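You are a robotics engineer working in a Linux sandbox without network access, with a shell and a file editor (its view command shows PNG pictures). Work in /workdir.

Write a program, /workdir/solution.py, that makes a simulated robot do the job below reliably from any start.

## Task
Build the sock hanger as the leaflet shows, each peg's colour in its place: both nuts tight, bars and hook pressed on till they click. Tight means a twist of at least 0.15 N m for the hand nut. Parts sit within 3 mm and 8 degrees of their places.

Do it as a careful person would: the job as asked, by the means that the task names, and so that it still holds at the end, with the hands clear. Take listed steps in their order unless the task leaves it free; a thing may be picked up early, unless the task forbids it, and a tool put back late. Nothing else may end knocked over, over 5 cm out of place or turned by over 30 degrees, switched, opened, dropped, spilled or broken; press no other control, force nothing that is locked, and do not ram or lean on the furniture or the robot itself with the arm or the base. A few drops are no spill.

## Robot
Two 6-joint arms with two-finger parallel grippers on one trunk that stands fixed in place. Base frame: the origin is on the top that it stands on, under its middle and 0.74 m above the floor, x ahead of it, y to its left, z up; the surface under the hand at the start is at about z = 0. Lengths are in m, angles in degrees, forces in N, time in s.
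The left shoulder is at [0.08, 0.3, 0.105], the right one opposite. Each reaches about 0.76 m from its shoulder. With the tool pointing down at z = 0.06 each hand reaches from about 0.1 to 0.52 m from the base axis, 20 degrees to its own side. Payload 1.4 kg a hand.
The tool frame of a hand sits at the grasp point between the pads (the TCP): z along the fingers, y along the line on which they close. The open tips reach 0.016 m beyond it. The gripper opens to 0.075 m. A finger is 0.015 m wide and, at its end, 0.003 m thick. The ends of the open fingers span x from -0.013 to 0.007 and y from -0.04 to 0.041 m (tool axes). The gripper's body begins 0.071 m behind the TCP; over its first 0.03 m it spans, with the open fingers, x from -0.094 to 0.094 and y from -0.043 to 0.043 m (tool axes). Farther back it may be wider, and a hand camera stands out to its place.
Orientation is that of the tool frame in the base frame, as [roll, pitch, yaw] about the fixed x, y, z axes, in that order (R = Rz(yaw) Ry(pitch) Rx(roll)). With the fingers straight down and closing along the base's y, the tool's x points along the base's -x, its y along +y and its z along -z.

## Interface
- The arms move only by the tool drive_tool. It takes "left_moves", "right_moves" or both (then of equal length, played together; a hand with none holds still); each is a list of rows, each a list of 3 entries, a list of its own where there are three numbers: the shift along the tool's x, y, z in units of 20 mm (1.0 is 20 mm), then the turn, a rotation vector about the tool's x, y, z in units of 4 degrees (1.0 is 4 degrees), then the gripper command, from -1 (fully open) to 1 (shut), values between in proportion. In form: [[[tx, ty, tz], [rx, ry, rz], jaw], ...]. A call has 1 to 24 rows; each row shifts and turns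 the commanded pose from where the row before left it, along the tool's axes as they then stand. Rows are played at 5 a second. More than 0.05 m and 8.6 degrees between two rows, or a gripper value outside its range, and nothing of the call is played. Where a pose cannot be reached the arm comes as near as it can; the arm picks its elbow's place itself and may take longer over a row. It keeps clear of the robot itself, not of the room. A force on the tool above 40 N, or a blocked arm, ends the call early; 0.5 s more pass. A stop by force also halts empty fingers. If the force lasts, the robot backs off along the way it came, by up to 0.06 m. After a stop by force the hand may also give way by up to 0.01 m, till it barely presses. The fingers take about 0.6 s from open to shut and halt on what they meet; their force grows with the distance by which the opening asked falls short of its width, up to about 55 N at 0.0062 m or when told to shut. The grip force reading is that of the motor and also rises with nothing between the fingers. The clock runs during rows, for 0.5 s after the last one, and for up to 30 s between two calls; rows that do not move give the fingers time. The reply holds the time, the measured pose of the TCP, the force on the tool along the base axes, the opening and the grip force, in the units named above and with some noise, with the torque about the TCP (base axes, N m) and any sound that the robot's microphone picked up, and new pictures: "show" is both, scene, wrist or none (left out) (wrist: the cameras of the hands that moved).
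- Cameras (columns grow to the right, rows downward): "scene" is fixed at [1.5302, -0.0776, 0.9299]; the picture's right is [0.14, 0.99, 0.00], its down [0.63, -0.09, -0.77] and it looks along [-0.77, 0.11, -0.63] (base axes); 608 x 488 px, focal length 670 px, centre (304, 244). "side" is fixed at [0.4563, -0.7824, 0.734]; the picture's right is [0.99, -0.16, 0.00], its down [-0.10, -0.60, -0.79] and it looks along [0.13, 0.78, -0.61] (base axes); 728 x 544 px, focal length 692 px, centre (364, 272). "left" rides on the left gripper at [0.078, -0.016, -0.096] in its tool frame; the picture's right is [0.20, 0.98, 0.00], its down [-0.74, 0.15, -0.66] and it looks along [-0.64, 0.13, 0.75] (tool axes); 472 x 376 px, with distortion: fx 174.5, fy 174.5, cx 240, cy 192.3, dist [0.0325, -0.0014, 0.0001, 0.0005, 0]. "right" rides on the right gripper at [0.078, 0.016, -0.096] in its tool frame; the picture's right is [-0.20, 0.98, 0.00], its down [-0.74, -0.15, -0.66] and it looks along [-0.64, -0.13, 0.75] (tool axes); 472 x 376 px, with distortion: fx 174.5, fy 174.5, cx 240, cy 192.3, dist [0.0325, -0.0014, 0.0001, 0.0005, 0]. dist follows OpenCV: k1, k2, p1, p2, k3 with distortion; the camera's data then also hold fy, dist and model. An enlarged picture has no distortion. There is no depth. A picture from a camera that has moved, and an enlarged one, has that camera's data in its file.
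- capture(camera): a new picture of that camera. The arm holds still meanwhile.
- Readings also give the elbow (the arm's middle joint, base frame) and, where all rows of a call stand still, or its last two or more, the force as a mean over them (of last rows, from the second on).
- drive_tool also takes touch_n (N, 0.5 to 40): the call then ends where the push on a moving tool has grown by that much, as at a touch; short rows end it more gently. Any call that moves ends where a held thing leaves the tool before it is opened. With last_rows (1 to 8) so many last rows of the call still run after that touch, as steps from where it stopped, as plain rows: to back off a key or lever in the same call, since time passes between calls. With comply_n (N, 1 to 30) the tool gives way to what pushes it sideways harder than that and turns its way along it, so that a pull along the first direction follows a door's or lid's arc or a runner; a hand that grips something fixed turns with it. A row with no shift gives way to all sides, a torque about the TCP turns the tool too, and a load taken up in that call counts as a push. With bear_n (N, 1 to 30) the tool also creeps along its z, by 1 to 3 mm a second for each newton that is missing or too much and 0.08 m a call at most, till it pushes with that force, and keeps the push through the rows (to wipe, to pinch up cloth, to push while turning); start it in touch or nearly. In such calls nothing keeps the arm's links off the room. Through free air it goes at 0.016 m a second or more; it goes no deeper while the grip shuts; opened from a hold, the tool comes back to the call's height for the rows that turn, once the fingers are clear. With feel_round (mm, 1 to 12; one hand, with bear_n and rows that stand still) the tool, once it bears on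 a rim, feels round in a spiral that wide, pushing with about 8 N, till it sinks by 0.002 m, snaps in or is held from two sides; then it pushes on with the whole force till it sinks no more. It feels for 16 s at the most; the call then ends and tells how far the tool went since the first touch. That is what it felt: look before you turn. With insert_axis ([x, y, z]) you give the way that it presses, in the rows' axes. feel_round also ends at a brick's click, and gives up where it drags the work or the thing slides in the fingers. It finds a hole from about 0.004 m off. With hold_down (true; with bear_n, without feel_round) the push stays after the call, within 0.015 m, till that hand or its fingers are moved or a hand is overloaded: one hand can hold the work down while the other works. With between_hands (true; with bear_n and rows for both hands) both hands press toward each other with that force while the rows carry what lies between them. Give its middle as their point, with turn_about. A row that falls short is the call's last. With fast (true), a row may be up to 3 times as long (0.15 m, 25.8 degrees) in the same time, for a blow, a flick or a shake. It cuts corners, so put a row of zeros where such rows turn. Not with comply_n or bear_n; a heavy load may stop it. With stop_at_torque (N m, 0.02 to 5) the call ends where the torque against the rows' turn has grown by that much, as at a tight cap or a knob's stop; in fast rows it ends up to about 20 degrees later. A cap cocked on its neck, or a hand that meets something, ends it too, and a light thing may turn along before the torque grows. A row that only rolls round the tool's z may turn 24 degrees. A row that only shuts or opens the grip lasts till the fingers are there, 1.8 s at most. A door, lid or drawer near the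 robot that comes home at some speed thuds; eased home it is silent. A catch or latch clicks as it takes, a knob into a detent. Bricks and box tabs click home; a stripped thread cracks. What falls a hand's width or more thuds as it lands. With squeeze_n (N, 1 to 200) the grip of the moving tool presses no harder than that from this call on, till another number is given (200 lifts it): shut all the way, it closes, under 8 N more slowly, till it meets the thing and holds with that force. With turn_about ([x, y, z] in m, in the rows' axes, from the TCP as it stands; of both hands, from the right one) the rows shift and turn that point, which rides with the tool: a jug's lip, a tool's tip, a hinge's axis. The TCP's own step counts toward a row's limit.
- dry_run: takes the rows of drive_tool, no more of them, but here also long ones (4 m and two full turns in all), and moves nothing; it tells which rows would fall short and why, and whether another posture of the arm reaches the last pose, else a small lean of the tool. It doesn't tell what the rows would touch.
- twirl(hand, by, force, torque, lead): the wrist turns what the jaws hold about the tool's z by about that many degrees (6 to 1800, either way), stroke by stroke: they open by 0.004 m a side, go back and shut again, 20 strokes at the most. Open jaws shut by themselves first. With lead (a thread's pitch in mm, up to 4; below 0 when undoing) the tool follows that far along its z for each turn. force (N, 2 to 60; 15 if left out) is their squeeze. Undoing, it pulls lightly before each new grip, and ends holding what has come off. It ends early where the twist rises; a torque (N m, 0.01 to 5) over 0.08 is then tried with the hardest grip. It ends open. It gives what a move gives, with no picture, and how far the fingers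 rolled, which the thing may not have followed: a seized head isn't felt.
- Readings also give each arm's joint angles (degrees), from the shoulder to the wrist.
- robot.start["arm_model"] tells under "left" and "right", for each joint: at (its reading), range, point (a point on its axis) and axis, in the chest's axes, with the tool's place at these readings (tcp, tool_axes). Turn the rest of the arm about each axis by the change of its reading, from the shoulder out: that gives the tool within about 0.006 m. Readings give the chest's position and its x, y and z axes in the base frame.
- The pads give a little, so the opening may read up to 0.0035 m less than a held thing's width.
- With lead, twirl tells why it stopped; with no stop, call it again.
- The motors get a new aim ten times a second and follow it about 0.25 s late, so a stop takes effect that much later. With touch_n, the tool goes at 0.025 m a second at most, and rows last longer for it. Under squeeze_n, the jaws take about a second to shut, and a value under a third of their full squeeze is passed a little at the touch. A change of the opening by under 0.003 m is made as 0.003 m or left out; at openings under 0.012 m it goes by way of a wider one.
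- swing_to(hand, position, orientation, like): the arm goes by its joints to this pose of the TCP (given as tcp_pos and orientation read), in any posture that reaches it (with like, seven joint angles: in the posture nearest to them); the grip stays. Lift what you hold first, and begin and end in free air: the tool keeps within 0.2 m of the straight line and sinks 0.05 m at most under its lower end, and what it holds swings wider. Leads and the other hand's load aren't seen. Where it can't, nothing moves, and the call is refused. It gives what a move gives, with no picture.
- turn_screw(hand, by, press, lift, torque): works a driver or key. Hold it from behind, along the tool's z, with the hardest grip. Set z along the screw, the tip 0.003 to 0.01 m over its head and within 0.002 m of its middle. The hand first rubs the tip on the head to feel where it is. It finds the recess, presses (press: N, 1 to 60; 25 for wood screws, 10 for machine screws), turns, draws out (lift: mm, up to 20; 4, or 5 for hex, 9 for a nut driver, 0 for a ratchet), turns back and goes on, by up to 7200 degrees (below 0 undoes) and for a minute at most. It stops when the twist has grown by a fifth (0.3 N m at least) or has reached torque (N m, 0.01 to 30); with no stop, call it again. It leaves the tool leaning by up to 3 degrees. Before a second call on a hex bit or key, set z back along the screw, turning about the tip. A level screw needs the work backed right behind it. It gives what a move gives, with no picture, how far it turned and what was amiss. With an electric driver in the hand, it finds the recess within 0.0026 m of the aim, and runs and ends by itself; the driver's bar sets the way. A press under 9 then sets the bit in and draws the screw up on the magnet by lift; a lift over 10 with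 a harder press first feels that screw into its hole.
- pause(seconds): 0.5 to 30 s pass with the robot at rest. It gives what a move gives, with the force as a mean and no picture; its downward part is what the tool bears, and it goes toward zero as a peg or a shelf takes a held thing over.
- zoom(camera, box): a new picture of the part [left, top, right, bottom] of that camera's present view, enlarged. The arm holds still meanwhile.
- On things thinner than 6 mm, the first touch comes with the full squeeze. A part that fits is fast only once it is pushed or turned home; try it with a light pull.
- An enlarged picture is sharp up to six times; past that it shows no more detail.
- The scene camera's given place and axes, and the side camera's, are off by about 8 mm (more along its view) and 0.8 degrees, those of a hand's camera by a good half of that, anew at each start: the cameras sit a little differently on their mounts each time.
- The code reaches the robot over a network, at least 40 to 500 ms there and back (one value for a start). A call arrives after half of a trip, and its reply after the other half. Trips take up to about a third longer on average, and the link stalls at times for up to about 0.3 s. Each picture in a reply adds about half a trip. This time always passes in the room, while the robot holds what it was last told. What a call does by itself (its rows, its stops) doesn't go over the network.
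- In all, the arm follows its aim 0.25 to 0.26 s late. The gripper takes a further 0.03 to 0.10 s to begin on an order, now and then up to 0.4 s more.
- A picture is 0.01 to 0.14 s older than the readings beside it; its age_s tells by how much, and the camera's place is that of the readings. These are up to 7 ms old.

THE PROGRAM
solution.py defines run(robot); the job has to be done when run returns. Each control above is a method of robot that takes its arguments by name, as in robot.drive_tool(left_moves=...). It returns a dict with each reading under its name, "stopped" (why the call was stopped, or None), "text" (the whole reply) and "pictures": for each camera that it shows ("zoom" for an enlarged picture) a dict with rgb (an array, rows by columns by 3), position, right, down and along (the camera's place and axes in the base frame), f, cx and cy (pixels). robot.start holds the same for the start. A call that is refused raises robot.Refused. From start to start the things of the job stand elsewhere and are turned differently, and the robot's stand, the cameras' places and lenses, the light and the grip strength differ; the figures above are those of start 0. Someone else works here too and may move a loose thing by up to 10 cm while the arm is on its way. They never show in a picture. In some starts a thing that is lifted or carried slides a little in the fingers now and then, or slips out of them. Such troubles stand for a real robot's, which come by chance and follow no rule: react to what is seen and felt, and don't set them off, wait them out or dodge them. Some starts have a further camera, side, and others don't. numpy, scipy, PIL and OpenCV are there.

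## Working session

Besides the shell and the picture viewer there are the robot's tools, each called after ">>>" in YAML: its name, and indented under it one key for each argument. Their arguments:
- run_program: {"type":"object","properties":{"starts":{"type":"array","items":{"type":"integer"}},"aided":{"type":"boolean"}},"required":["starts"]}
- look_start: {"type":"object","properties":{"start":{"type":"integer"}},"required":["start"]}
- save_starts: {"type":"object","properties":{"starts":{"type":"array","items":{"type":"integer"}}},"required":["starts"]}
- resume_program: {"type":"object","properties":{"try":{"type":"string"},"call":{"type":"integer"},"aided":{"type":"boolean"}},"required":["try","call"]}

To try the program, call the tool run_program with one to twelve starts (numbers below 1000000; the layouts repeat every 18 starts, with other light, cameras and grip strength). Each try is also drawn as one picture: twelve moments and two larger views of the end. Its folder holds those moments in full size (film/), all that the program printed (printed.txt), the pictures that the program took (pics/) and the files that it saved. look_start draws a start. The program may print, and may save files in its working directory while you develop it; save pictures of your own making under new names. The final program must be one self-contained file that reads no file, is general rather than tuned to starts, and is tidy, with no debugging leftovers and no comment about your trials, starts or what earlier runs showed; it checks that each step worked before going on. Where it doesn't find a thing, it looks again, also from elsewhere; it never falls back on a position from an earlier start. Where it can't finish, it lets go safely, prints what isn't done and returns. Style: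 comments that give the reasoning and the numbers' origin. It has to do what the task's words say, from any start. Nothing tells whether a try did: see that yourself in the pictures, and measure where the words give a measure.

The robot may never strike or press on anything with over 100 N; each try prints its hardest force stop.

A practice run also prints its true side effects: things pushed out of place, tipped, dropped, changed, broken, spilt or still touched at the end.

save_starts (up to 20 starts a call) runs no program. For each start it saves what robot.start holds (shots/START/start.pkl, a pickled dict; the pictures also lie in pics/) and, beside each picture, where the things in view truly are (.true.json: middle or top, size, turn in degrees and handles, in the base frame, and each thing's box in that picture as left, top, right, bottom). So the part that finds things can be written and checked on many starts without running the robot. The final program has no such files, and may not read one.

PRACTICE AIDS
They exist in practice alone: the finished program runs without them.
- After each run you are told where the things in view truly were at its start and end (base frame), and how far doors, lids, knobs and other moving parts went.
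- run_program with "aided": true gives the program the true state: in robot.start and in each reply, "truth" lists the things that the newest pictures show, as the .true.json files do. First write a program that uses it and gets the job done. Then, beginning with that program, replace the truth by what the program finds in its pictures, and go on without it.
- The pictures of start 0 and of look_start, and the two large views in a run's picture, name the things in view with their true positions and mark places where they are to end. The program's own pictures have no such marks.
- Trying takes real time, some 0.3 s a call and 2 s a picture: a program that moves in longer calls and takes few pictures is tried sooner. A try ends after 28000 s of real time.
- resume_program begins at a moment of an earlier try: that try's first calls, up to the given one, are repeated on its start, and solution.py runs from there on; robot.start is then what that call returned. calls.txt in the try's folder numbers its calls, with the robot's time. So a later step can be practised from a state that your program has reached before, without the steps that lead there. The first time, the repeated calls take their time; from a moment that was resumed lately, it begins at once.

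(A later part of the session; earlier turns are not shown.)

>>> run_program:
  starts: [0,1,3,4,5,6,7,8,12,15,16,17]

```text
start 0: the program ran to its end; ended at 248 s after 237 calls; force stops 0; side effects: pa bar1 is still touched; picture: runs/041_start0/film.png
truly, at the start (base frame, m): hanging peg middle [0.387, 0.187, 0.055], turned 135.0 degrees; hanging peg middle [0.29, 0.089, 0.055], turned 135.0 degrees; hanging peg middle [0.324, 0.185, 0.055], turned 135.0 degrees; hanging peg middle [0.42, 0.219, 0.055], turned 135.0 degrees; hanging peg middle [0.322, 0.122, 0.055], turned 135.0 degrees; hanging peg middle [0.356, 0.218, 0.055], turned 135.0 degrees; hanging peg middle [0.259, 0.12, 0.055], turned 135.0 degrees; hanging peg middle [0.355, 0.154, 0.055], turned 135.0 degrees; hanging peg middle [0.389, 0.25, 0.055], turned 135.0 degrees; hanging peg middle [0.291, 0.153, 0.055], turned 135.0 degrees; hanger post middle [0.318, 0.269, 0.038], turned -135.0 degrees; cross bar middle [0.761, -0.252, 0.027], turned 135.0 degrees; cross bar middle [0.732, -0.223, 0.027], turned 135.0 degrees; cross bar middle [0.703, -0.194, 0.027], turned 135.0 degrees; cross bar middle [0.674, -0.165, 0.027], turned 135.0 degrees; hand nut middle [0.608, 0.042, 0.019], turned 135.0 degrees
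truly, at the end (base frame, m): hanging peg middle [0.387, 0.187, 0.055], turned 135.0 degrees; hanging peg middle [0.29, 0.089, 0.055], turned 135.0 degrees; hanging peg middle [0.324, 0.186, 0.055], turned 135.0 degrees; hanging peg middle [0.42, 0.22, 0.055], turned 135.0 degrees; hanging peg middle [0.322, 0.122, 0.055], turned 135.0 degrees; hanging peg middle [0.356, 0.218, 0.055], turned 135.0 degrees; hanging peg middle [0.259, 0.121, 0.055], turned 135.0 degrees; hanging peg middle [0.355, 0.155, 0.055], turned 135.0 degrees; hanging peg middle [0.389, 0.251, 0.055], turned 135.0 degrees; hanging peg middle [0.291, 0.153, 0.055], turned 135.0 degrees; hanger post middle [0.318, 0.268, 0.038], turned -135.0 degrees; cross bar middle [0.613, -0.099, 0.114], turned -151.0 degrees; cross bar middle [0.573, -0.063, 0.096], turned 136.0 degrees; cross bar middle [0.46, 0.05, 0.096], turned 135.0 degrees; cross bar middle [0.421, 0.089, 0.096], turned 135.0 degrees; hand nut middle [0.55, 0.049, 0.019], turned 126.0 degrees
the bar is not where it was left
the bar is not seen in the hand
[237 247s] TROUBLE the bar is not seen in the hand
[237 247s]        ~~^^^^
  File "solution.py", line 2727, in main
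    stages(c)
    ~~~~~~^^^
  File "solution.py", line 2724, in stages
    if n not in skip: t=time.process_time(); f(); checkpoint(c,n); say('cpu',round(time.process_time()-t))
                                             ~^^
  File "solution.py", line 2460, in put_bars
    self.bars = [self.bring(self.named('bar', self.tray), stations(self.spine, places(x, 0, 0), TENON_HEIGHT, [3]))
                 ~~~~~~~~~~^^^^^^^^^^^^^^^^^^^^^^^^^^^^^^^^^^^^^^^^^^^^^^^^^^^^^^^^^^^^^^^^^^^^^^^^^^^^^^^^^^^^^^^^
  File "solution.py", line 2264, in bring
    elif not self.unload(arm, [Station(start.base, start.goal)] * (start.entry == 0 and lean_of(start.goal) < DEG)):
                              ~~~~~~~~~~~~~~~~~~~~~~~~~~~~~~~~~~^~~~~~~~~~~~~~~~~~~~~~~~~~~~~~~~~~~~~~~~~~~~~~~~~~
TypeError: can't multiply sequence by non-int of type 'numpy.bool'

start 1: the program ran to its end; ended at 656 s after 654 calls; force stops 0; side effects: none; picture: runs/041_start1/film.png
truly, at the start (base frame, m): hanging peg middle [0.387, 0.187, 0.055], turned 135.0 degrees; hanging peg middle [0.29, 0.089, 0.055], turned 135.0 degrees; hanging peg middle [0.324, 0.185, 0.055], turned 135.0 degrees; hanging peg middle [0.42, 0.219, 0.055], turned 135.0 degrees; hanging peg middle [0.322, 0.122, 0.055], turned 135.0 degrees; hanging peg middle [0.356, 0.218, 0.055], turned 135.0 degrees; hanging peg middle [0.259, 0.12, 0.055], turned 135.0 degrees; hanging peg middle [0.355, 0.154, 0.055], turned 135.0 degrees; hanging peg middle [0.389, 0.25, 0.055], turned 135.0 degrees; hanging peg middle [0.291, 0.153, 0.055], turned 135.0 degrees; hanger post middle [0.318, 0.269, 0.038], turned -135.0 degrees; cross bar middle [0.761, -0.252, 0.027], turned 135.0 degrees; cross bar middle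 [0.732, -0.223, 0.027], turned 135.0 degrees; cross bar middle [0.703, -0.194, 0.027], turned 135.0 degrees; cross bar middle [0.674, -0.165, 0.027], turned 135.0 degrees; hand nut middle [0.608, 0.042, 0.019], turned 135.0 degrees
truly, at the end (base frame, m): hanging peg middle [0.387, 0.187, 0.055], turned 135.0 degrees; hanging peg middle [0.29, 0.089, 0.055], turned 135.0 degrees; hanging peg middle [0.324, 0.185, 0.055], turned 135.0 degrees; hanging peg middle [0.42, 0.219, 0.055], turned 135.0 degrees; hanging peg middle [0.323, 0.121, 0.055], turned 135.0 degrees; hanging peg middle [0.356, 0.218, 0.055], turned 135.0 degrees; hanging peg middle [0.259, 0.12, 0.055], turned 135.0 degrees; hanging peg middle [0.355, 0.154, 0.055], turned 135.0 degrees; hanging peg middle [0.389, 0.251, 0.055], turned 135.0 degrees; hanging peg middle [0.292, 0.152, 0.055], turned 135.0 degrees; hanger post middle [0.318, 0.268, 0.038], turned -135.0 degrees; cross bar middle [0.779, -0.321, 0.014], turned 172.0 degrees; cross bar middle [0.574, -0.063, 0.096], turned 136.0 degrees; cross bar middle [0.46, 0.049, 0.096], turned 137.0 degrees; cross bar middle [0.421, 0.088, 0.096], turned 137.0 degrees; hand nut middle [0.608, 0.042, 0.019], turned 135.0 degrees
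the bar is not where it was
the bar did not go in
the bar did not go in
the bar did not go in
the right arm was stopped: stopped in row 13 (right hand): the arm was blocked; the commanded pose is now the measured one
the bar slipped from the fingers
[654 654s] locate bar 1.24 [403.18 -27.51  18.88  40.25  83.34 -40.28]
[654 654s] 644, in run
    try: fn(rb)
         ~~^^^^
  File "solution.py", line 2727, in main
    stages(c)
    ~~~~~~^^^
  File "solution.py", line 2724, in stages
    if n not in skip: t=time.process_time(); f(); checkpoint(c,n); say('cpu',round(time.process_time()-t))
                                             ~^^
  File "solution.py", line 2460, in put_bars
    self.bars = [self.bring(self.named('bar', self.tray), stations(self.spine, places(x, 0, 0), TENON_HEIGHT, [3]))
                 ~~~~~~~~~~^^^^^^^^^^^^^^^^^^^^^^^^^^^^^^^^^^^^^^^^^^^^^^^^^^^^^^^^^^^^^^^^^^^^^^^^^^^^^^^^^^^^^^^^
  File "solution.py", line 2250, in bring
    arm, start, hold, end = self.way(parts, ends)
                            ~~~~~~~~^^^^^^^^^^^^^
  File "solution.py", line 2027, in way
    raise Trouble(f'neither arm can take the {name} to its place')
<run_path>.Trouble: neither arm can take the bar to its place

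start 3: the program ran to its end; ended at 1397 s after 1029 calls; force stops 0; side effects: none; picture: runs/041_start3/film.png
truly, at the start (base frame, m): hanging peg middle [0.387, 0.187, 0.055], turned 135.0 degrees; hanging peg middle [0.29, 0.089, 0.055], turned 135.0 degrees; hanging peg middle [0.324, 0.185, 0.055], turned 135.0 degrees; hanging peg middle [0.42, 0.219, 0.055], turned 135.0 degrees; hanging peg middle [0.322, 0.122, 0.055], turned 135.0 degrees; hanging peg middle [0.356, 0.218, 0.055], turned 135.0 degrees; hanging peg middle [0.259, 0.12, 0.055], turned 135.0 degrees; hanging peg middle [0.355, 0.154, 0.055], turned 135.0 degrees; hanging peg middle [0.389, 0.25, 0.055], turned 135.0 degrees; hanging peg middle [0.291, 0.153, 0.055], turned 135.0 degrees; hanger post middle [0.318, 0.269, 0.038], turned -135.0 degrees; cross bar middle [0.761, -0.252, 0.027], turned 135.0 degrees; cross bar middle [0.732, -0.223, 0.027], turned 135.0 degrees; cross bar middle [0.703, -0.194, 0.027], turned 135.0 degrees; cross bar middle [0.674, -0.165, 0.027], turned 135.0 degrees; hand nut middle [0.608, 0.042, 0.019], turned 135.0 degrees
truly, at the end (base frame, m): hanging peg middle [0.36, 0.029, 0.081], turned 134.0 degrees; hanging peg middle [0.549, -0.164, 0.081], turned 134.0 degrees; hanging peg middle [0.665, -0.049, 0.081], turned 134.0 degrees; hanging peg middle [0.477, 0.144, 0.081], turned 134.0 degrees; hanging peg middle [0.51, -0.125, 0.081], turned 134.0 degrees; hanging peg middle [0.516, 0.103, 0.081], turned 134.0 degrees; hanging peg middle [0.627, -0.01, 0.081], turned 134.0 degrees; hanging peg middle [0.397, -0.01, 0.081], turned 134.0 degrees; hanging peg middle [0.394, 0.112, 0.067], turned 134.0 degrees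; hanging peg middle [0.632, -0.131, 0.067], turned 134.0 degrees; hanger post middle [0.513, -0.01, 0.117], turned -45.0 degrees; cross bar middle [0.607, -0.107, 0.095], turned 134.0 degrees; cross bar middle [0.569, -0.067, 0.095], turned 134.0 degrees; cross bar middle [0.457, 0.047, 0.095], turned 134.0 degrees; cross bar middle [0.419, 0.087, 0.095], turned 135.0 degrees; hand nut middle [0.486, 0.017, 0.106], turned 141.0 degrees
the leaflet is not where it was
the leaflet is not where it was
the leaflet is not where it was
the leaflet is not where it was
[1029 1397s] leaflet 0.55
[1029 1397s] Traceback (most recent call last):
  File "solution.py", line 2644, in run
    try: fn(rb)
         ~~^^^^
  File "solution.py", line 2727, in main
    stages(c)
    ~~~~~~^^^
  File "solution.py", line 2724, in stages
    if n not in skip: t=time.process_time(); f(); checkpoint(c,n); say('cpu',round(time.process_time()-t))
                                             ~^^
  File "solution.py", line 2444, in return_leaflet
    self.move_leaflet([self.leaflet_home, self.leaflet_home @ shift(y=-0.09) @ straighter @ shift(y=0.09)])
    ~~~~~~~~~~~~~~~~~^^^^^^^^^^^^^^^^^^^^^^^^^^^^^^^^^^^^^^^^^^^^^^^^^^^^^^^^^^^^^^^^^^^^^^^^^^^^^^^^^^^^^^
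  File "solution.py", line 2426, in move_leaflet
    raise Trouble('the leaflet could not be moved')
<run_path>.Trouble: the leaflet could not be moved

start 4: the program ran to its end; ended at 1502 s after 1022 calls; force stops 0; side effects: none; picture: runs/041_start4/film.png
truly, at the start (base frame, m): hanging peg middle [0.387, 0.187, 0.055], turned 135.0 degrees; hanging peg middle [0.29, 0.089, 0.055], turned 135.0 degrees; hanging peg middle [0.324, 0.185, 0.055], turned 135.0 degrees; hanging peg middle [0.42, 0.219, 0.055], turned 135.0 degrees; hanging peg middle [0.322, 0.122, 0.055], turned 135.0 degrees; hanging peg middle [0.356, 0.218, 0.055], turned 135.0 degrees; hanging peg middle [0.259, 0.12, 0.055], turned 135.0 degrees; hanging peg middle [0.355, 0.154, 0.055], turned 135.0 degrees; hanging peg middle [0.389, 0.25, 0.055], turned 135.0 degrees; hanging peg middle [0.291, 0.153, 0.055], turned 135.0 degrees; hanger post middle [0.318, 0.269, 0.038], turned -135.0 degrees; cross bar middle [0.761, -0.252, 0.027], turned 135.0 degrees; cross bar middle [0.732, -0.223, 0.027], turned 135.0 degrees; cross bar middle [0.703, -0.194, 0.027], turned 135.0 degrees; cross bar middle [0.674, -0.165, 0.027], turned 135.0 degrees; hand nut middle [0.608, 0.042, 0.019], turned 135.0 degrees
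truly, at the end (base frame, m): hanging peg middle [0.354, 0.034, 0.081], turned 135.0 degrees; hanging peg middle [0.542, -0.158, 0.081], turned 135.0 degrees; hanging peg middle [0.659, -0.043, 0.081], turned 135.0 degrees; hanging peg middle [0.47, 0.149, 0.081], turned 135.0 degrees; hanging peg middle [0.393, -0.007, 0.081], turned 136.0 degrees; hanging peg middle [0.623, -0.006, 0.081], turned 133.0 degrees; hanging peg middle [0.502, -0.117, 0.081], turned 133.0 degrees; hanging peg middle [0.507, 0.111, 0.081], turned 137.0 degrees; hanging peg middle [0.387, 0.117, 0.067], turned 134.0 degrees; hanging peg middle [0.625, -0.126, 0.067], turned 135.0 degrees; hanger post middle [0.506, -0.004, 0.117], turned 134.0 degrees; cross bar middle [0.601, -0.101, 0.095], turned 135.0 degrees; cross bar middle [0.562, -0.062, 0.095], turned 133.0 degrees; cross bar middle [0.45, 0.052, 0.095], turned 136.0 degrees; cross bar middle [0.411, 0.092, 0.095], turned 135.0 degrees; hand nut middle [0.479, 0.022, 0.106], turned 135.0 degrees
the leaflet slipped from the fingers
the blue sticks in its slot
the blue is not where it was
the blue slipped from the fingers
[1022 1502s] checkpoint end
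[1022 1502s] cpu 0

start 5: the program ran to its end; ended at 192 s after 166 calls; force stops 0; side effects: none; picture: runs/041_start5/film.png
truly, at the start (base frame, m): hanging peg middle [0.387, 0.187, 0.055], turned 135.0 degrees; hanging peg middle [0.29, 0.089, 0.055], turned 135.0 degrees; hanging peg middle [0.324, 0.185, 0.055], turned 135.0 degrees; hanging peg middle [0.42, 0.219, 0.055], turned 135.0 degrees; hanging peg middle [0.322, 0.122, 0.055], turned 135.0 degrees; hanging peg middle [0.356, 0.218, 0.055], turned 135.0 degrees; hanging peg middle [0.259, 0.12, 0.055], turned 135.0 degrees; hanging peg middle [0.355, 0.154, 0.055], turned 135.0 degrees; hanging peg middle [0.389, 0.25, 0.055], turned 135.0 degrees; hanging peg middle [0.291, 0.153, 0.055], turned 135.0 degrees; hanger post middle [0.318, 0.269, 0.038], turned -135.0 degrees; cross bar middle [0.761, -0.252, 0.027], turned 135.0 degrees; cross bar middle [0.732, -0.223, 0.027], turned 135.0 degrees; cross bar middle [0.703, -0.194, 0.027], turned 135.0 degrees; cross bar middle [0.674, -0.165, 0.027], turned 135.0 degrees; hand nut middle [0.608, 0.042, 0.019], turned 135.0 degrees
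truly, at the end (base frame, m): hanging peg middle [0.387, 0.187, 0.055], turned 135.0 degrees; hanging peg middle [0.29, 0.089, 0.055], turned 135.0 degrees; hanging peg middle [0.324, 0.185, 0.055], turned 135.0 degrees; hanging peg middle [0.42, 0.219, 0.055], turned 135.0 degrees; hanging peg middle [0.322, 0.122, 0.055], turned 135.0 degrees; hanging peg middle [0.356, 0.218, 0.055], turned 135.0 degrees; hanging peg middle [0.259, 0.12, 0.055], turned 135.0 degrees; hanging peg middle [0.355, 0.154, 0.055], turned 135.0 degrees; hanging peg middle [0.389, 0.25, 0.055], turned 135.0 degrees; hanging peg middle [0.291, 0.153, 0.055], turned 135.0 degrees; hanger post middle [0.318, 0.269, 0.038], turned -135.0 degrees; cross bar middle [0.771, -0.373, 0.01], turned -143.0 degrees; cross bar middle [0.573, -0.064, 0.096], turned 135.0 degrees; cross bar middle [0.46, 0.049, 0.096], turned 135.0 degrees; cross bar middle [0.421, 0.088, 0.096], turned 135.0 degrees; hand nut middle [0.608, 0.042, 0.019], turned 135.0 degrees
the jaws did not close on the bar
[166 192s] locate bar 1.21 [438.54 -78.91   2.69   2.45   3.71  82.33]
[166 192s] 644, in run
    try: fn(rb)
         ~~^^^^
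  File "solution.py", line 2727, in main
    stages(c)
    ~~~~~~^^^
  File "solution.py", line 2724, in stages
    if n not in skip: t=time.process_time(); f(); checkpoint(c,n); say('cpu',round(time.process_time()-t))
                                             ~^^
  File "solution.py", line 2460, in put_bars
    self.bars = [self.bring(self.named('bar', self.tray), stations(self.spine, places(x, 0, 0), TENON_HEIGHT, [3]))
                 ~~~~~~~~~~^^^^^^^^^^^^^^^^^^^^^^^^^^^^^^^^^^^^^^^^^^^^^^^^^^^^^^^^^^^^^^^^^^^^^^^^^^^^^^^^^^^^^^^^
  File "solution.py", line 2250, in bring
    arm, start, hold, end = self.way(parts, ends)
                            ~~~~~~~~^^^^^^^^^^^^^
  File "solution.py", line 2027, in way
    raise Trouble(f'neither arm can take the {name} to its place')
<run_path>.Trouble: neither arm can take the bar to its place

start 6: the program ran to its end; ended at 1586 s after 1062 calls; force stops 0; side effects: none; picture: runs/041_start6/film.png
truly, at the start (base frame, m): hanging peg middle [0.387, 0.187, 0.055], turned 135.0 degrees; hanging peg middle [0.29, 0.089, 0.055], turned 135.0 degrees; hanging peg middle [0.324, 0.185, 0.055], turned 135.0 degrees; hanging peg middle [0.42, 0.219, 0.055], turned 135.0 degrees; hanging peg middle [0.322, 0.122, 0.055], turned 135.0 degrees; hanging peg middle [0.356, 0.218, 0.055], turned 135.0 degrees; hanging peg middle [0.259, 0.12, 0.055], turned 135.0 degrees; hanging peg middle [0.355, 0.154, 0.055], turned 135.0 degrees; hanging peg middle [0.389, 0.25, 0.055], turned 135.0 degrees; hanging peg middle [0.291, 0.153, 0.055], turned 135.0 degrees; hanger post middle [0.318, 0.269, 0.038], turned -135.0 degrees; cross bar middle [0.761, -0.252, 0.027], turned 135.0 degrees; cross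 bar middle [0.732, -0.223, 0.027], turned 135.0 degrees; cross bar middle [0.703, -0.194, 0.027], turned 135.0 degrees; cross bar middle [0.674, -0.165, 0.027], turned 135.0 degrees; hand nut middle [0.608, 0.042, 0.019], turned 135.0 degrees
truly, at the end (base frame, m): hanging peg middle [0.36, 0.03, 0.081], turned 135.0 degrees; hanging peg middle [0.548, -0.163, 0.081], turned 134.0 degrees; hanging peg middle [0.665, -0.048, 0.081], turned 135.0 degrees; hanging peg middle [0.477, 0.146, 0.081], turned 135.0 degrees; hanging peg middle [0.397, -0.009, 0.081], turned 134.0 degrees; hanging peg middle [0.628, -0.009, 0.081], turned 134.0 degrees; hanging peg middle [0.509, -0.123, 0.081], turned 134.0 degrees; hanging peg middle [0.516, 0.105, 0.081], turned 134.0 degrees; hanging peg middle [0.394, 0.113, 0.067], turned 134.0 degrees; hanging peg middle [0.631, -0.131, 0.067], turned 135.0 degrees; hanger post middle [0.513, -0.009, 0.117], turned -46.0 degrees; cross bar middle [0.607, -0.105, 0.095], turned 134.0 degrees; cross bar middle [0.568, -0.066, 0.095], turned 134.0 degrees; cross bar middle [0.457, 0.049, 0.095], turned 134.0 degrees; cross bar middle [0.418, 0.088, 0.095], turned 135.0 degrees; hand nut middle [0.486, 0.019, 0.106], turned 131.0 degrees
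[1062 1586s] checkpoint end
[1062 1586s] cpu 0

start 7: the program ran to its end; ended at 1409 s after 1095 calls; force stops 0; side effects: none; picture: runs/041_start7/film.png
truly, at the start (base frame, m): hanging peg middle [0.387, 0.187, 0.055], turned 135.0 degrees; hanging peg middle [0.29, 0.089, 0.055], turned 135.0 degrees; hanging peg middle [0.324, 0.185, 0.055], turned 135.0 degrees; hanging peg middle [0.42, 0.219, 0.055], turned 135.0 degrees; hanging peg middle [0.322, 0.122, 0.055], turned 135.0 degrees; hanging peg middle [0.356, 0.218, 0.055], turned 135.0 degrees; hanging peg middle [0.259, 0.12, 0.055], turned 135.0 degrees; hanging peg middle [0.355, 0.154, 0.055], turned 135.0 degrees; hanging peg middle [0.389, 0.25, 0.055], turned 135.0 degrees; hanging peg middle [0.291, 0.153, 0.055], turned 135.0 degrees; hanger post middle [0.318, 0.269, 0.038], turned -135.0 degrees; cross bar middle [0.761, -0.252, 0.027], turned 135.0 degrees; cross bar middle [0.732, -0.223, 0.027], turned 135.0 degrees; cross bar middle [0.703, -0.194, 0.027], turned 135.0 degrees; cross bar middle [0.674, -0.165, 0.027], turned 135.0 degrees; hand nut middle [0.608, 0.042, 0.019], turned 135.0 degrees
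truly, at the end (base frame, m): hanging peg middle [0.36, 0.032, 0.081], turned 134.0 degrees; hanging peg middle [0.55, -0.16, 0.081], turned 134.0 degrees; hanging peg middle [0.668, -0.046, 0.081], turned 134.0 degrees; hanging peg middle [0.479, 0.146, 0.081], turned 134.0 degrees; hanging peg middle [0.398, -0.006, 0.081], turned 134.0 degrees; hanging peg middle [0.631, -0.009, 0.081], turned 133.0 degrees; hanging peg middle [0.51, -0.119, 0.081], turned 133.0 degrees; hanging peg middle [0.518, 0.106, 0.081], turned 133.0 degrees; hanging peg middle [0.395, 0.115, 0.067], turned 135.0 degrees; hanging peg middle [0.634, -0.128, 0.067], turned 135.0 degrees; hanger post middle [0.514, -0.007, 0.117], turned 134.0 degrees; cross bar middle [0.609, -0.103, 0.095], turned 134.0 degrees; cross bar middle [0.57, -0.064, 0.095], turned 133.0 degrees; cross bar middle [0.458, 0.05, 0.095], turned 133.0 degrees; cross bar middle [0.42, 0.089, 0.095], turned 134.0 degrees; hand nut middle [0.488, 0.02, 0.106], turned 139.0 degrees
the jaws did not close on the bar
the jaws did not close on the bar
the jaws did not close on the bar
the jaws did not close on the bar
[1095 1409s] checkpoint end
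[1095 1409s] cpu 0

start 8: the program ran to its end; ended at 1488 s after 944 calls; force stops 0; side effects: none; picture: runs/041_start8/film.png
truly, at the start (base frame, m): hanging peg middle [0.387, 0.187, 0.055], turned 135.0 degrees; hanging peg middle [0.29, 0.089, 0.055], turned 135.0 degrees; hanging peg middle [0.324, 0.185, 0.055], turned 135.0 degrees; hanging peg middle [0.42, 0.219, 0.055], turned 135.0 degrees; hanging peg middle [0.322, 0.122, 0.055], turned 135.0 degrees; hanging peg middle [0.356, 0.218, 0.055], turned 135.0 degrees; hanging peg middle [0.259, 0.12, 0.055], turned 135.0 degrees; hanging peg middle [0.355, 0.154, 0.055], turned 135.0 degrees; hanging peg middle [0.389, 0.25, 0.055], turned 135.0 degrees; hanging peg middle [0.291, 0.153, 0.055], turned 135.0 degrees; hanger post middle [0.318, 0.269, 0.038], turned -135.0 degrees; cross bar middle [0.761, -0.252, 0.027], turned 135.0 degrees; cross bar middle [0.732, -0.223, 0.027], turned 135.0 degrees; cross bar middle [0.703, -0.194, 0.027], turned 135.0 degrees; cross bar middle [0.674, -0.165, 0.027], turned 135.0 degrees; hand nut middle [0.608, 0.042, 0.019], turned 135.0 degrees
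truly, at the end (base frame, m): hanging peg middle [0.386, 0.183, 0.055], turned 134.0 degrees; hanging peg middle [0.287, 0.087, 0.055], turned 134.0 degrees; hanging peg middle [0.322, 0.183, 0.055], turned 135.0 degrees; hanging peg middle [0.418, 0.215, 0.055], turned 134.0 degrees; hanging peg middle [0.32, 0.12, 0.055], turned 135.0 degrees; hanging peg middle [0.355, 0.215, 0.055], turned 135.0 degrees; hanging peg middle [0.256, 0.118, 0.055], turned 134.0 degrees; hanging peg middle [0.352, 0.152, 0.055], turned 135.0 degrees; hanging peg middle [0.388, 0.247, 0.055], turned 135.0 degrees; hanging peg middle [0.289, 0.151, 0.055], turned 135.0 degrees; hanger post middle [0.531, 0.008, 0.097], turned 126.0 degrees; cross bar middle [0.605, -0.107, 0.111], turned 126.0 degrees; cross bar middle [0.574, -0.063, 0.097], turned 126.0 degrees; cross bar middle [0.484, 0.062, 0.056], turned 125.0 degrees; cross bar middle [0.453, 0.106, 0.042], turned 126.0 degrees; hand nut middle [0.604, 0.037, 0.019], turned 135.0 degrees
the bar is not seen in the hand
the jaws did not close on the nut
the nut is not where it was
the nut is not where it was
the nut is not where it was
the nut is not where it was
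the nut is not where it was
the nut is not where it was
the nut is not where it was
the nut is not where it was
the nut is not where it was
the nut is not where it was
the nut is not where it was
the nut is not where it was
the nut is not where it was
the nut is not where it was
[944 1484s] locate nut 1.15 [ 39.62  16.31  89.2  -16.59  -8.47  44.69]
[944 1484s]  occurred:

Traceback (most recent call last):
  File "solution.py", line 2644, in run
    try: fn(rb)
         ~~^^^^
  File "solution.py", line 2727, in main
    stages(c)
    ~~~~~~^^^
  File "solution.py", line 2724, in stages
    if n not in skip: t=time.process_time(); f(); checkpoint(c,n); say('cpu',round(time.process_time()-t))
                                             ~^^
  File "solution.py", line 2573, in <lambda>
    ('the first nut', lambda: self.put_nut(1)),
                              ~~~~~~~~~~~~^^^
  File "solution.py", line 2531, in put_nut
    self.restore(nut)
    ~~~~~~~~~~~~^^^^^
  File "solution.py", line 2271, in restore
    self.bring([part], self.ends[part])
    ~~~~~~~~~~^^^^^^^^^^^^^^^^^^^^^^^^^
  File "solution.py", line 2266, in bring
    raise Trouble(f'the {parts[0].name} did not get to its place')
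<run_path>.Trouble: the nut did not get to its place

start 12: the program ran to its end; ended at 1396 s after 1013 calls; force stops 0; side effects: none; picture: runs/041_start12/film.png
truly, at the start (base frame, m): hanging peg middle [0.387, 0.187, 0.055], turned 135.0 degrees; hanging peg middle [0.29, 0.089, 0.055], turned 135.0 degrees; hanging peg middle [0.324, 0.185, 0.055], turned 135.0 degrees; hanging peg middle [0.42, 0.219, 0.055], turned 135.0 degrees; hanging peg middle [0.322, 0.122, 0.055], turned 135.0 degrees; hanging peg middle [0.356, 0.218, 0.055], turned 135.0 degrees; hanging peg middle [0.259, 0.12, 0.055], turned 135.0 degrees; hanging peg middle [0.355, 0.154, 0.055], turned 135.0 degrees; hanging peg middle [0.389, 0.25, 0.055], turned 135.0 degrees; hanging peg middle [0.291, 0.153, 0.055], turned 135.0 degrees; hanger post middle [0.318, 0.269, 0.038], turned -135.0 degrees; cross bar middle [0.761, -0.252, 0.027], turned 135.0 degrees; cross bar middle [0.732, -0.223, 0.027], turned 135.0 degrees; cross bar middle [0.703, -0.194, 0.027], turned 135.0 degrees; cross bar middle [0.674, -0.165, 0.027], turned 135.0 degrees; hand nut middle [0.608, 0.042, 0.019], turned 135.0 degrees
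truly, at the end (base frame, m): hanging peg middle [0.361, 0.03, 0.081], turned 134.0 degrees; hanging peg middle [0.548, -0.162, 0.081], turned 133.0 degrees; hanging peg middle [0.667, -0.048, 0.081], turned 133.0 degrees; hanging peg middle [0.478, 0.145, 0.081], turned 135.0 degrees; hanging peg middle [0.398, -0.009, 0.081], turned 134.0 degrees; hanging peg middle [0.629, -0.009, 0.081], turned 134.0 degrees; hanging peg middle [0.511, -0.123, 0.081], turned 134.0 degrees; hanging peg middle [0.517, 0.105, 0.081], turned 134.0 degrees; hanging peg middle [0.394, 0.112, 0.067], turned 134.0 degrees; hanging peg middle [0.632, -0.131, 0.067], turned 135.0 degrees; hanger post middle [0.514, -0.01, 0.117], turned -46.0 degrees; cross bar middle [0.608, -0.105, 0.095], turned 134.0 degrees; cross bar middle [0.569, -0.066, 0.095], turned 134.0 degrees; cross bar middle [0.458, 0.048, 0.095], turned 134.0 degrees; cross bar middle [0.419, 0.088, 0.095], turned 135.0 degrees; hand nut middle [0.487, 0.018, 0.106], turned 139.0 degrees
[1013 1396s] checkpoint end
[1013 1396s] cpu 0

start 15: the program ran to its end; ended at 1620 s after 1087 calls; force stops 0; side effects: none; picture: runs/041_start15/film.png
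truly, at the start (base frame, m): hanging peg middle [0.387, 0.187, 0.055], turned 135.0 degrees; hanging peg middle [0.29, 0.089, 0.055], turned 135.0 degrees; hanging peg middle [0.324, 0.185, 0.055], turned 135.0 degrees; hanging peg middle [0.42, 0.219, 0.055], turned 135.0 degrees; hanging peg middle [0.322, 0.122, 0.055], turned 135.0 degrees; hanging peg middle [0.356, 0.218, 0.055], turned 135.0 degrees; hanging peg middle [0.259, 0.12, 0.055], turned 135.0 degrees; hanging peg middle [0.355, 0.154, 0.055], turned 135.0 degrees; hanging peg middle [0.389, 0.25, 0.055], turned 135.0 degrees; hanging peg middle [0.291, 0.153, 0.055], turned 135.0 degrees; hanger post middle [0.318, 0.269, 0.038], turned -135.0 degrees; cross bar middle [0.761, -0.252, 0.027], turned 135.0 degrees; cross bar middle [0.732, -0.223, 0.027], turned 135.0 degrees; cross bar middle [0.703, -0.194, 0.027], turned 135.0 degrees; cross bar middle [0.674, -0.165, 0.027], turned 135.0 degrees; hand nut middle [0.608, 0.042, 0.019], turned 135.0 degrees
truly, at the end (base frame, m): hanging peg middle [0.361, 0.03, 0.081], turned 135.0 degrees; hanging peg middle [0.548, -0.163, 0.081], turned 134.0 degrees; hanging peg middle [0.666, -0.048, 0.081], turned 134.0 degrees; hanging peg middle [0.477, 0.146, 0.081], turned 135.0 degrees; hanging peg middle [0.398, -0.009, 0.081], turned 134.0 degrees; hanging peg middle [0.627, -0.008, 0.081], turned 135.0 degrees; hanging peg middle [0.51, -0.124, 0.081], turned 135.0 degrees; hanging peg middle [0.517, 0.105, 0.081], turned 134.0 degrees; hanging peg middle [0.394, 0.113, 0.067], turned 135.0 degrees; hanging peg middle [0.632, -0.131, 0.067], turned 134.0 degrees; hanger post middle [0.514, -0.008, 0.117], turned 134.0 degrees; cross bar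 middle [0.607, -0.105, 0.095], turned 134.0 degrees; cross bar middle [0.569, -0.066, 0.095], turned 135.0 degrees; cross bar middle [0.457, 0.049, 0.095], turned 134.0 degrees; cross bar middle [0.419, 0.088, 0.095], turned 135.0 degrees; hand nut middle [0.487, 0.018, 0.106], turned 144.0 degrees
the nut is not where it was
the bar is not where it was
the left arm would not move (it found no way there; nothing moved)
the left arm would not move (it found no way there; nothing moved)
[1085 1619s] checkpoint end
[1085 1619s] cpu 0

start 16: the program ran to its end; ended at 1356 s after 992 calls; force stops 0; side effects: none; picture: runs/041_start16/film.png
truly, at the start (base frame, m): hanging peg middle [0.387, 0.187, 0.055], turned 135.0 degrees; hanging peg middle [0.29, 0.089, 0.055], turned 135.0 degrees; hanging peg middle [0.324, 0.185, 0.055], turned 135.0 degrees; hanging peg middle [0.42, 0.219, 0.055], turned 135.0 degrees; hanging peg middle [0.322, 0.122, 0.055], turned 135.0 degrees; hanging peg middle [0.356, 0.218, 0.055], turned 135.0 degrees; hanging peg middle [0.259, 0.12, 0.055], turned 135.0 degrees; hanging peg middle [0.355, 0.154, 0.055], turned 135.0 degrees; hanging peg middle [0.389, 0.25, 0.055], turned 135.0 degrees; hanging peg middle [0.291, 0.153, 0.055], turned 135.0 degrees; hanger post middle [0.318, 0.269, 0.038], turned -135.0 degrees; cross bar middle [0.761, -0.252, 0.027], turned 135.0 degrees; cross bar middle [0.732, -0.223, 0.027], turned 135.0 degrees; cross bar middle [0.703, -0.194, 0.027], turned 135.0 degrees; cross bar middle [0.674, -0.165, 0.027], turned 135.0 degrees; hand nut middle [0.608, 0.042, 0.019], turned 135.0 degrees
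truly, at the end (base frame, m): hanging peg middle [0.361, 0.029, 0.081], turned 135.0 degrees; hanging peg middle [0.55, -0.162, 0.081], turned 134.0 degrees; hanging peg middle [0.667, -0.046, 0.081], turned 135.0 degrees; hanging peg middle [0.477, 0.146, 0.081], turned 135.0 degrees; hanging peg middle [0.399, -0.009, 0.081], turned 136.0 degrees; hanging peg middle [0.629, -0.008, 0.081], turned 134.0 degrees; hanging peg middle [0.511, -0.123, 0.081], turned 135.0 degrees; hanging peg middle [0.515, 0.107, 0.081], turned 135.0 degrees; hanging peg middle [0.394, 0.113, 0.067], turned 135.0 degrees; hanging peg middle [0.633, -0.129, 0.067], turned 135.0 degrees; hanger post middle [0.513, -0.007, 0.117], turned 135.0 degrees; cross bar middle [0.608, -0.104, 0.095], turned 135.0 degrees; cross bar middle [0.57, -0.065, 0.095], turned 134.0 degrees; cross bar middle [0.457, 0.049, 0.095], turned 135.0 degrees; cross bar middle [0.419, 0.088, 0.095], turned 135.0 degrees; hand nut middle [0.487, 0.019, 0.106], turned 145.0 degrees
the bar slipped from the fingers
[992 1356s] checkpoint end
[992 1356s] cpu 0

start 17: the program ran to its end; ended at 323 s after 309 calls; force stops 0; side effects: pa bar2 is still touched; picture: runs/041_start17/film.png
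truly, at the start (base frame, m): hanging peg middle [0.387, 0.187, 0.055], turned 135.0 degrees; hanging peg middle [0.29, 0.089, 0.055], turned 135.0 degrees; hanging peg middle [0.324, 0.185, 0.055], turned 135.0 degrees; hanging peg middle [0.42, 0.219, 0.055], turned 135.0 degrees; hanging peg middle [0.322, 0.122, 0.055], turned 135.0 degrees; hanging peg middle [0.356, 0.218, 0.055], turned 135.0 degrees; hanging peg middle [0.259, 0.12, 0.055], turned 135.0 degrees; hanging peg middle [0.355, 0.154, 0.055], turned 135.0 degrees; hanging peg middle [0.389, 0.25, 0.055], turned 135.0 degrees; hanging peg middle [0.291, 0.153, 0.055], turned 135.0 degrees; hanger post middle [0.318, 0.269, 0.038], turned -135.0 degrees; cross bar middle [0.761, -0.252, 0.027], turned 135.0 degrees; cross bar middle [0.732, -0.223, 0.027], turned 135.0 degrees; cross bar middle [0.703, -0.194, 0.027], turned 135.0 degrees; cross bar middle [0.674, -0.165, 0.027], turned 135.0 degrees; hand nut middle [0.608, 0.042, 0.019], turned 135.0 degrees
truly, at the end (base frame, m): hanging peg middle [0.388, 0.187, 0.048], turned 135.0 degrees; hanging peg middle [0.29, 0.09, 0.048], turned 135.0 degrees; hanging peg middle [0.324, 0.186, 0.048], turned 135.0 degrees; hanging peg middle [0.42, 0.22, 0.048], turned 134.0 degrees; hanging peg middle [0.323, 0.122, 0.048], turned 135.0 degrees; hanging peg middle [0.356, 0.218, 0.048], turned 136.0 degrees; hanging peg middle [0.259, 0.121, 0.048], turned 135.0 degrees; hanging peg middle [0.355, 0.155, 0.048], turned 135.0 degrees; hanging peg middle [0.389, 0.251, 0.048], turned 134.0 degrees; hanging peg middle [0.291, 0.153, 0.048], turned 135.0 degrees; hanger post middle [0.318, 0.268, 0.037], turned -135.0 degrees; cross bar middle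 [0.761, -0.252, 0.025], turned 135.0 degrees; cross bar middle [0.573, -0.061, 0.101], turned 172.0 degrees; cross bar middle [0.46, 0.049, 0.09], turned 135.0 degrees; cross bar middle [0.422, 0.088, 0.09], turned 135.0 degrees; hand nut middle [0.607, 0.042, 0.018], turned 135.0 degrees
the bar is not where it was
the bar did not go in
[309 322s] TROUBLE the bar did not go in
[309 322s]        ~~^^^^
  File "solution.py", line 2727, in main
    stages(c)
    ~~~~~~^^^
  File "solution.py", line 2724, in stages
    if n not in skip: t=time.process_time(); f(); checkpoint(c,n); say('cpu',round(time.process_time()-t))
                                             ~^^
  File "solution.py", line 2460, in put_bars
    self.bars = [self.bring(self.named('bar', self.tray), stations(self.spine, places(x, 0, 0), TENON_HEIGHT, [3]))
                 ~~~~~~~~~~^^^^^^^^^^^^^^^^^^^^^^^^^^^^^^^^^^^^^^^^^^^^^^^^^^^^^^^^^^^^^^^^^^^^^^^^^^^^^^^^^^^^^^^^
  File "solution.py", line 2264, in bring
    elif not self.unload(arm, [Station(start.base, start.goal)] * (start.entry == 0 and lean_of(start.goal) < DEG)):
                              ~~~~~~~~~~~~~~~~~~~~~~~~~~~~~~~~~~^~~~~~~~~~~~~~~~~~~~~~~~~~~~~~~~~~~~~~~~~~~~~~~~~~
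TypeError: can't multiply sequence by non-int of type 'numpy.bool'
```

```bash
cd /workdir; for s in 0 5; do echo "=== $s"; grep -v "\] fit " runs/041_start$s/trace.txt | awk '/checkpoint staged/{f=1} f' | grep -v "  read" | cut -c1-230 | head -70; done
```

```text
=== 0
[73 109s] checkpoint staged
[73 109s] cpu 1
[80 122s] plan bar 2.0 20 [('right', [223.0, -0.0, 20.0], (50, 91), 54), ('right', [-135.0, -0.0, 91.0], (50, 91), 86)]
[88 130s]   grip [-0.54 -0.25 -0.3 ]
[96 138s]   over [ 0.43 -1.01  4.1 ] aside [0. 0.] roll 1.4 crook 88
[101 141s]   peck 15 seen [-1.52  5.33  0.57] [3.02 0.85 0.11] base [-0.12 -0.16 -4.92 -0.77  0.03 -0.03]
[105 142s]   over [-2.34 -4.63  6.6 ] aside [ 0.91 -1.8 ] roll 0.6 crook 89
[109 144s]   peck 7 seen [3.58 2.34 0.21] [1.59 0.29 0.23] base [-0.09  0.05 -2.89 -0.53 -0.04 -0.03]
[110 146s]   over [ 0.42 -4.14  5.6 ] aside [-0.59 -2.97] roll 0.6 crook 87
[116 148s]   peck 15 seen [0.85 6.5  0.84] [3.25 0.36 0.17] base [-0.12  0.07 -3.24 -0.64 -0.03 -0.04]
[117 150s]   over [ 0.94 -5.17  5.18] aside [-0.93 -4.17] roll 0.6 crook 87
[122 151s]   peck 11 seen [1.87 2.99 0.39] [2.43 0.27 0.22] base [-0.12  0.09 -2.74 -0.48 -0.07 -0.03]
[123 153s]   over [-2.17 -5.64  5.54] aside [-1.37 -4.91] roll 0.6 crook 87
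[128 155s]   peck 11 seen [ 0.06 -0.1  -8.56] [1.82 0.09 0.07] base [-0.11  0.08  0.14 -0.54 -0.01  0.13]
[128 155s]   down [-2.82 -2.36  0.74  0.63  0.13  0.09] [-1.6  0.8  1.7]
[132 158s] bar [-0.04  0.    1.22 -1.33  1.14  0.35] spine [ 0.26 -0.22  0.07  1.18  0.02  0.09]
[132 158s] plan bar 2.3 22 [('right', [265.0, -0.0, 20.0], (56, 91), 49), ('right', [-80.0, -0.0, 91.0], (57, 91), 96)]
[137 164s]   grip [-0.03 -0.09  1.4 ]
[145 172s]   over [-0.83 -0.24  4.78] aside [0. 0.] roll 1.2 crook 97
[149 174s]   peck 11 seen [ 0.53 -0.29 -4.07] [0.8  0.04 0.21] base [-0.13  0.22 -2.45 -0.51  0.05 -0.09]
[150 175s]   down [-0.65  1.31  0.68  0.26  0.09  0.18] [ 0.2 -0.6  1.8]
[154 177s] bar [ 0.11  0.2   1.16 -1.17  0.9  -0.05] spine [ 0.34  0.17  0.5   0.91 -0.01 -0.06]
[154 177s] plan bar 3.4 38 [('right', [306.0, -0.0, 20.0], (50, 91), 40), ('right', [80.0, 0.0, 92.0], (51, 91), 89)]
[161 186s]   grip [-0.19 -0.34  1.42]
[169 192s]   over [-0.94  0.2   6.1 ] aside [0. 0.] roll 1.2 crook 91
[172 194s]   peck 7 seen [-0.66  0.75 -2.96] [ 0.96 -0.11 -0.05] base [ 0.07  0.01 -0.2  -0.22  0.03  0.09]
[175 195s]   peck 11 seen [-0.72  2.36 -9.78] [ 0.22 -0.04  0.21] base [ 0.4  -0.07 -0.78  0.06  0.02  0.08]
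[175 195s]   down [ 0.59  1.36 -1.25  0.22 -0.05  0.11] [1.5 0.6 2.6]
[179 198s] bar [ 0.09  0.22  1.18 -1.25  1.11  0.8 ] spine [0.78 0.03 0.58 1.22 0.07 0.  ]
[179 198s] plan bar 6.1 20 [('right', [347.0, -0.0, 20.0], (50, 91), 36), ('right', [136.0, -0.0, 91.0], (51, 91), 79)]
[186 207s]   grip [ 0.61  0.36 -0.6 ]
[194 213s]   over [-2.77  0.71  4.95] aside [0. 0.] roll 1.2 crook 84
[197 214s]   peck 7 seen [ 1.32  3.69 -2.84] [ 0.96  0.07 -0.61] base [-0.06  0.03 -0.53  0.26  0.01  0.05]
[200 216s]   peck 11 seen [ 1.5   2.14 -3.87] [ 0.8   0.01 -0.18] base [-0.24  0.03 -1.9   0.19  0.08  0.09]
[201 217s]   down [ 2.31  3.09  1.75  0.69 -0.55  0.  ] [-1.   0.3  1.1]
[205 219s] bar [ 1.04  0.03 -2.24 -1.95  0.05 -3.58] spine [-0.08  0.19  0.2   1.22  0.06  0.09]
[205 219s] TROUBLE the bar is not where it was left
[209 222s] tray [ 0.1   0.08 -0.   -0.    0.    0.01]
[211 222s] strays ['nut']
[213 222s] locate bar 1.17 [150.08  -0.7   89.18   0.    -0.    -3.89]
[216 226s] locate bar 1.17 [150.08  -0.58  89.18  -0.    -0.   176.13]
[218 226s] locate nut 1.09 [-16.77  63.35   8.     0.    -0.    47.87]
[221 235s] locate nut 1.15 [ -16.1    63.76    8.      0.      0.   -148.77]
[221 235s] plan bar 2.0 24 [('right', [150.0, -1.0, 89.0], (50, 87), 59), ('right', [135.0, 0.0, 91.0], (51, 91), 63)]
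[227 242s]   grip [1.43 0.35 0.42]
[237 247s] TROUBLE the bar is not seen in the hand
[237 247s]        ~~^^^^
  File "solution.py", line 2727, in main
    stages(c)
    ~~~~~~^^^
  File "solution.py", line 2724, in stages
    if n not in skip: t=time.process_time(); f(); checkpoint(c,n); say('cpu',round(time.process_time()-t))
                                             ~^^
  File "solution.py", line 2460, in put_bars
    self.bars = [self.bring(self.named('bar', self.tray), stations(self.spine, places(x, 0, 0), TENON_HEIGHT, [3]))
                 ~~~~~~~~~~^^^^^^^^^^^^^^^^^^^^^^^^^^^^^^^^^^^^^^^^^^^^^^^^^^^^^^^^^^^^^^^^^^^^^^^^^^^^^^^^^^^^^^^^
  File "solution.py", line 2264, in bring
    elif not self.unload(arm, [Station(start.base, start.goal)] * (start.entry == 0 and lean_of(start.goal) < DEG)):
                              ~~~~~~~~~~~~~~~~~~~~~~~~~~~~~~~~~~^~~~~~~~~~~~~~~~~~~~~~~~~~~~~~~~~~~~~~~~~~~~~~~~~~
TypeError: can't multiply sequence by non-int of type 'numpy.bool'

=== 5
[70 106s] checkpoint staged
[70 106s] cpu 1
[77 119s] plan bar 2.3 22 [('right', [223.0, -0.0, 20.0], (56, 90), 51), ('right', [-135.0, 0.0, 91.0], (56, 90), 89)]
[82 123s]   grip [-0.32  0.69  1.04]
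[90 131s]   over [ 1.14 -2.14  1.28] aside [0. 0.] roll 1.6 crook 93
[94 133s]   peck 11 seen [0.43 4.17 0.4 ] [ 1.68  0.15 -0.22] base [-0.11  0.04 -2.99 -0.34 -0.13 -0.  ]
[98 134s]   over [ 0.02 -3.28  6.26] aside [-0.26 -1.8 ] roll 0.9 crook 94
[103 137s]   peck 11 seen [-0.35  0.59 -8.9 ] [ 0.96  0.25 -0.03] base [-0.07 -0.06  0.58 -0.29 -0.05  0.  ]
[103 137s]   down [-0.14  0.22  0.94  0.46 -0.01  0.04] [-0.6  0.   2.8]
[107 140s] bar [-0.    0.4   1.04 -0.62  1.17 -0.02] spine [-0.11 -0.3   0.22  0.68  0.02 -0.06]
[107 140s] plan bar 3.2 30 [('right', [264.0, -0.0, 20.0], (50, 90), 42), ('right', [-80.0, -0.0, 91.0], (51, 90), 96)]
[112 147s]   grip [-0.37  0.95 -0.71]
[120 153s]   over [-0.47 -1.59  7.12] aside [0. 0.] roll 0.6 crook 98
[123 155s]   peck 7 seen [ 0.02  0.38 -8.77] [-0.13 -0.32 -0.15] base [ 0.   -0.04 -0.22  0.04 -0.    0.01]
[123 155s]   down [-0.42  0.49  0.12 -0.28 -0.31 -0.11] [-1.3 -1.1  2.3]
[127 157s] bar [-0.18  0.45  1.07 -0.68  1.34 -0.36] spine [-0.03 -0.38  0.09  0.63  0.09 -0.03]
[127 157s] plan bar 5.7 24 [('right', [305.0, -0.0, 20.0], (50, 90), 36), ('right', [80.0, -0.0, 91.0], (51, 90), 80)]
[132 164s]   grip [ 0.67  0.07 -0.26]
[140 170s]   over [-0.1  -0.72  5.49] aside [0. 0.] roll 0.7 crook 83
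[143 172s]   peck 7 seen [-0.02  0.11 -5.98] [ 0.64 -0.49  0.24] base [-0.1   0.   -0.7  -0.62  0.2   0.05]
[144 173s]   down [-0.32 -0.02  1.52  0.   -0.23  0.24] [ 0.5 -0.7  0.8]
[148 175s] bar [ 0.19  0.36  1.21 -0.7   1.05  0.03] spine [ 0.31 -0.05  0.35  0.69  0.01  0.08]
[148 175s] plan bar 8.4 12 [('right', [346.0, -0.0, 20.0], (56, 90), 36), ('right', [135.0, 0.0, 91.0], (57, 90), 78)]
[148 175s] plan bar 8.4 12 [('right', [346.0, -0.0, 20.0], (56, 90), 36), ('right', [135.0, 0.0, 91.0], (57, 90), 78)]
[154 183s]   grip [0.44 0.1  0.15]
[155 184s] TROUBLE the jaws did not close on the bar
[159 186s] tray [-0.15  0.01 -0.   -0.    0.   -0.03]
[161 186s] strays []
[163 186s] locate bar 1.19 [438.25 -79.08   2.73  -4.77   2.03 -97.64]
[166 192s] locate bar 1.21 [438.54 -78.91   2.69   2.45   3.71  82.33]
[166 192s] 644, in run
    try: fn(rb)
         ~~^^^^
  File "solution.py", line 2727, in main
    stages(c)
    ~~~~~~^^^
  File "solution.py", line 2724, in stages
    if n not in skip: t=time.process_time(); f(); checkpoint(c,n); say('cpu',round(time.process_time()-t))
                                             ~^^
  File "solution.py", line 2460, in put_bars
    self.bars = [self.bring(self.named('bar', self.tray), stations(self.spine, places(x, 0, 0), TENON_HEIGHT, [3]))
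                 ~~~~~~~~~~^^^^^^^^^^^^^^^^^^^^^^^^^^^^^^^^^^^^^^^^^^^^^^^^^^^^^^^^^^^^^^^^^^^^^^^^^^^^^^^^^^^^^^^^
  File "solution.py", line 2250, in bring
    arm, start, hold, end = self.way(parts, ends)
                            ~~~~~~~~^^^^^^^^^^^^^
  File "solution.py", line 2027, in way
    raise Trouble(f'neither arm can take the {name} to its place')
<run_path>.Trouble: neither arm can take the bar to its place
```

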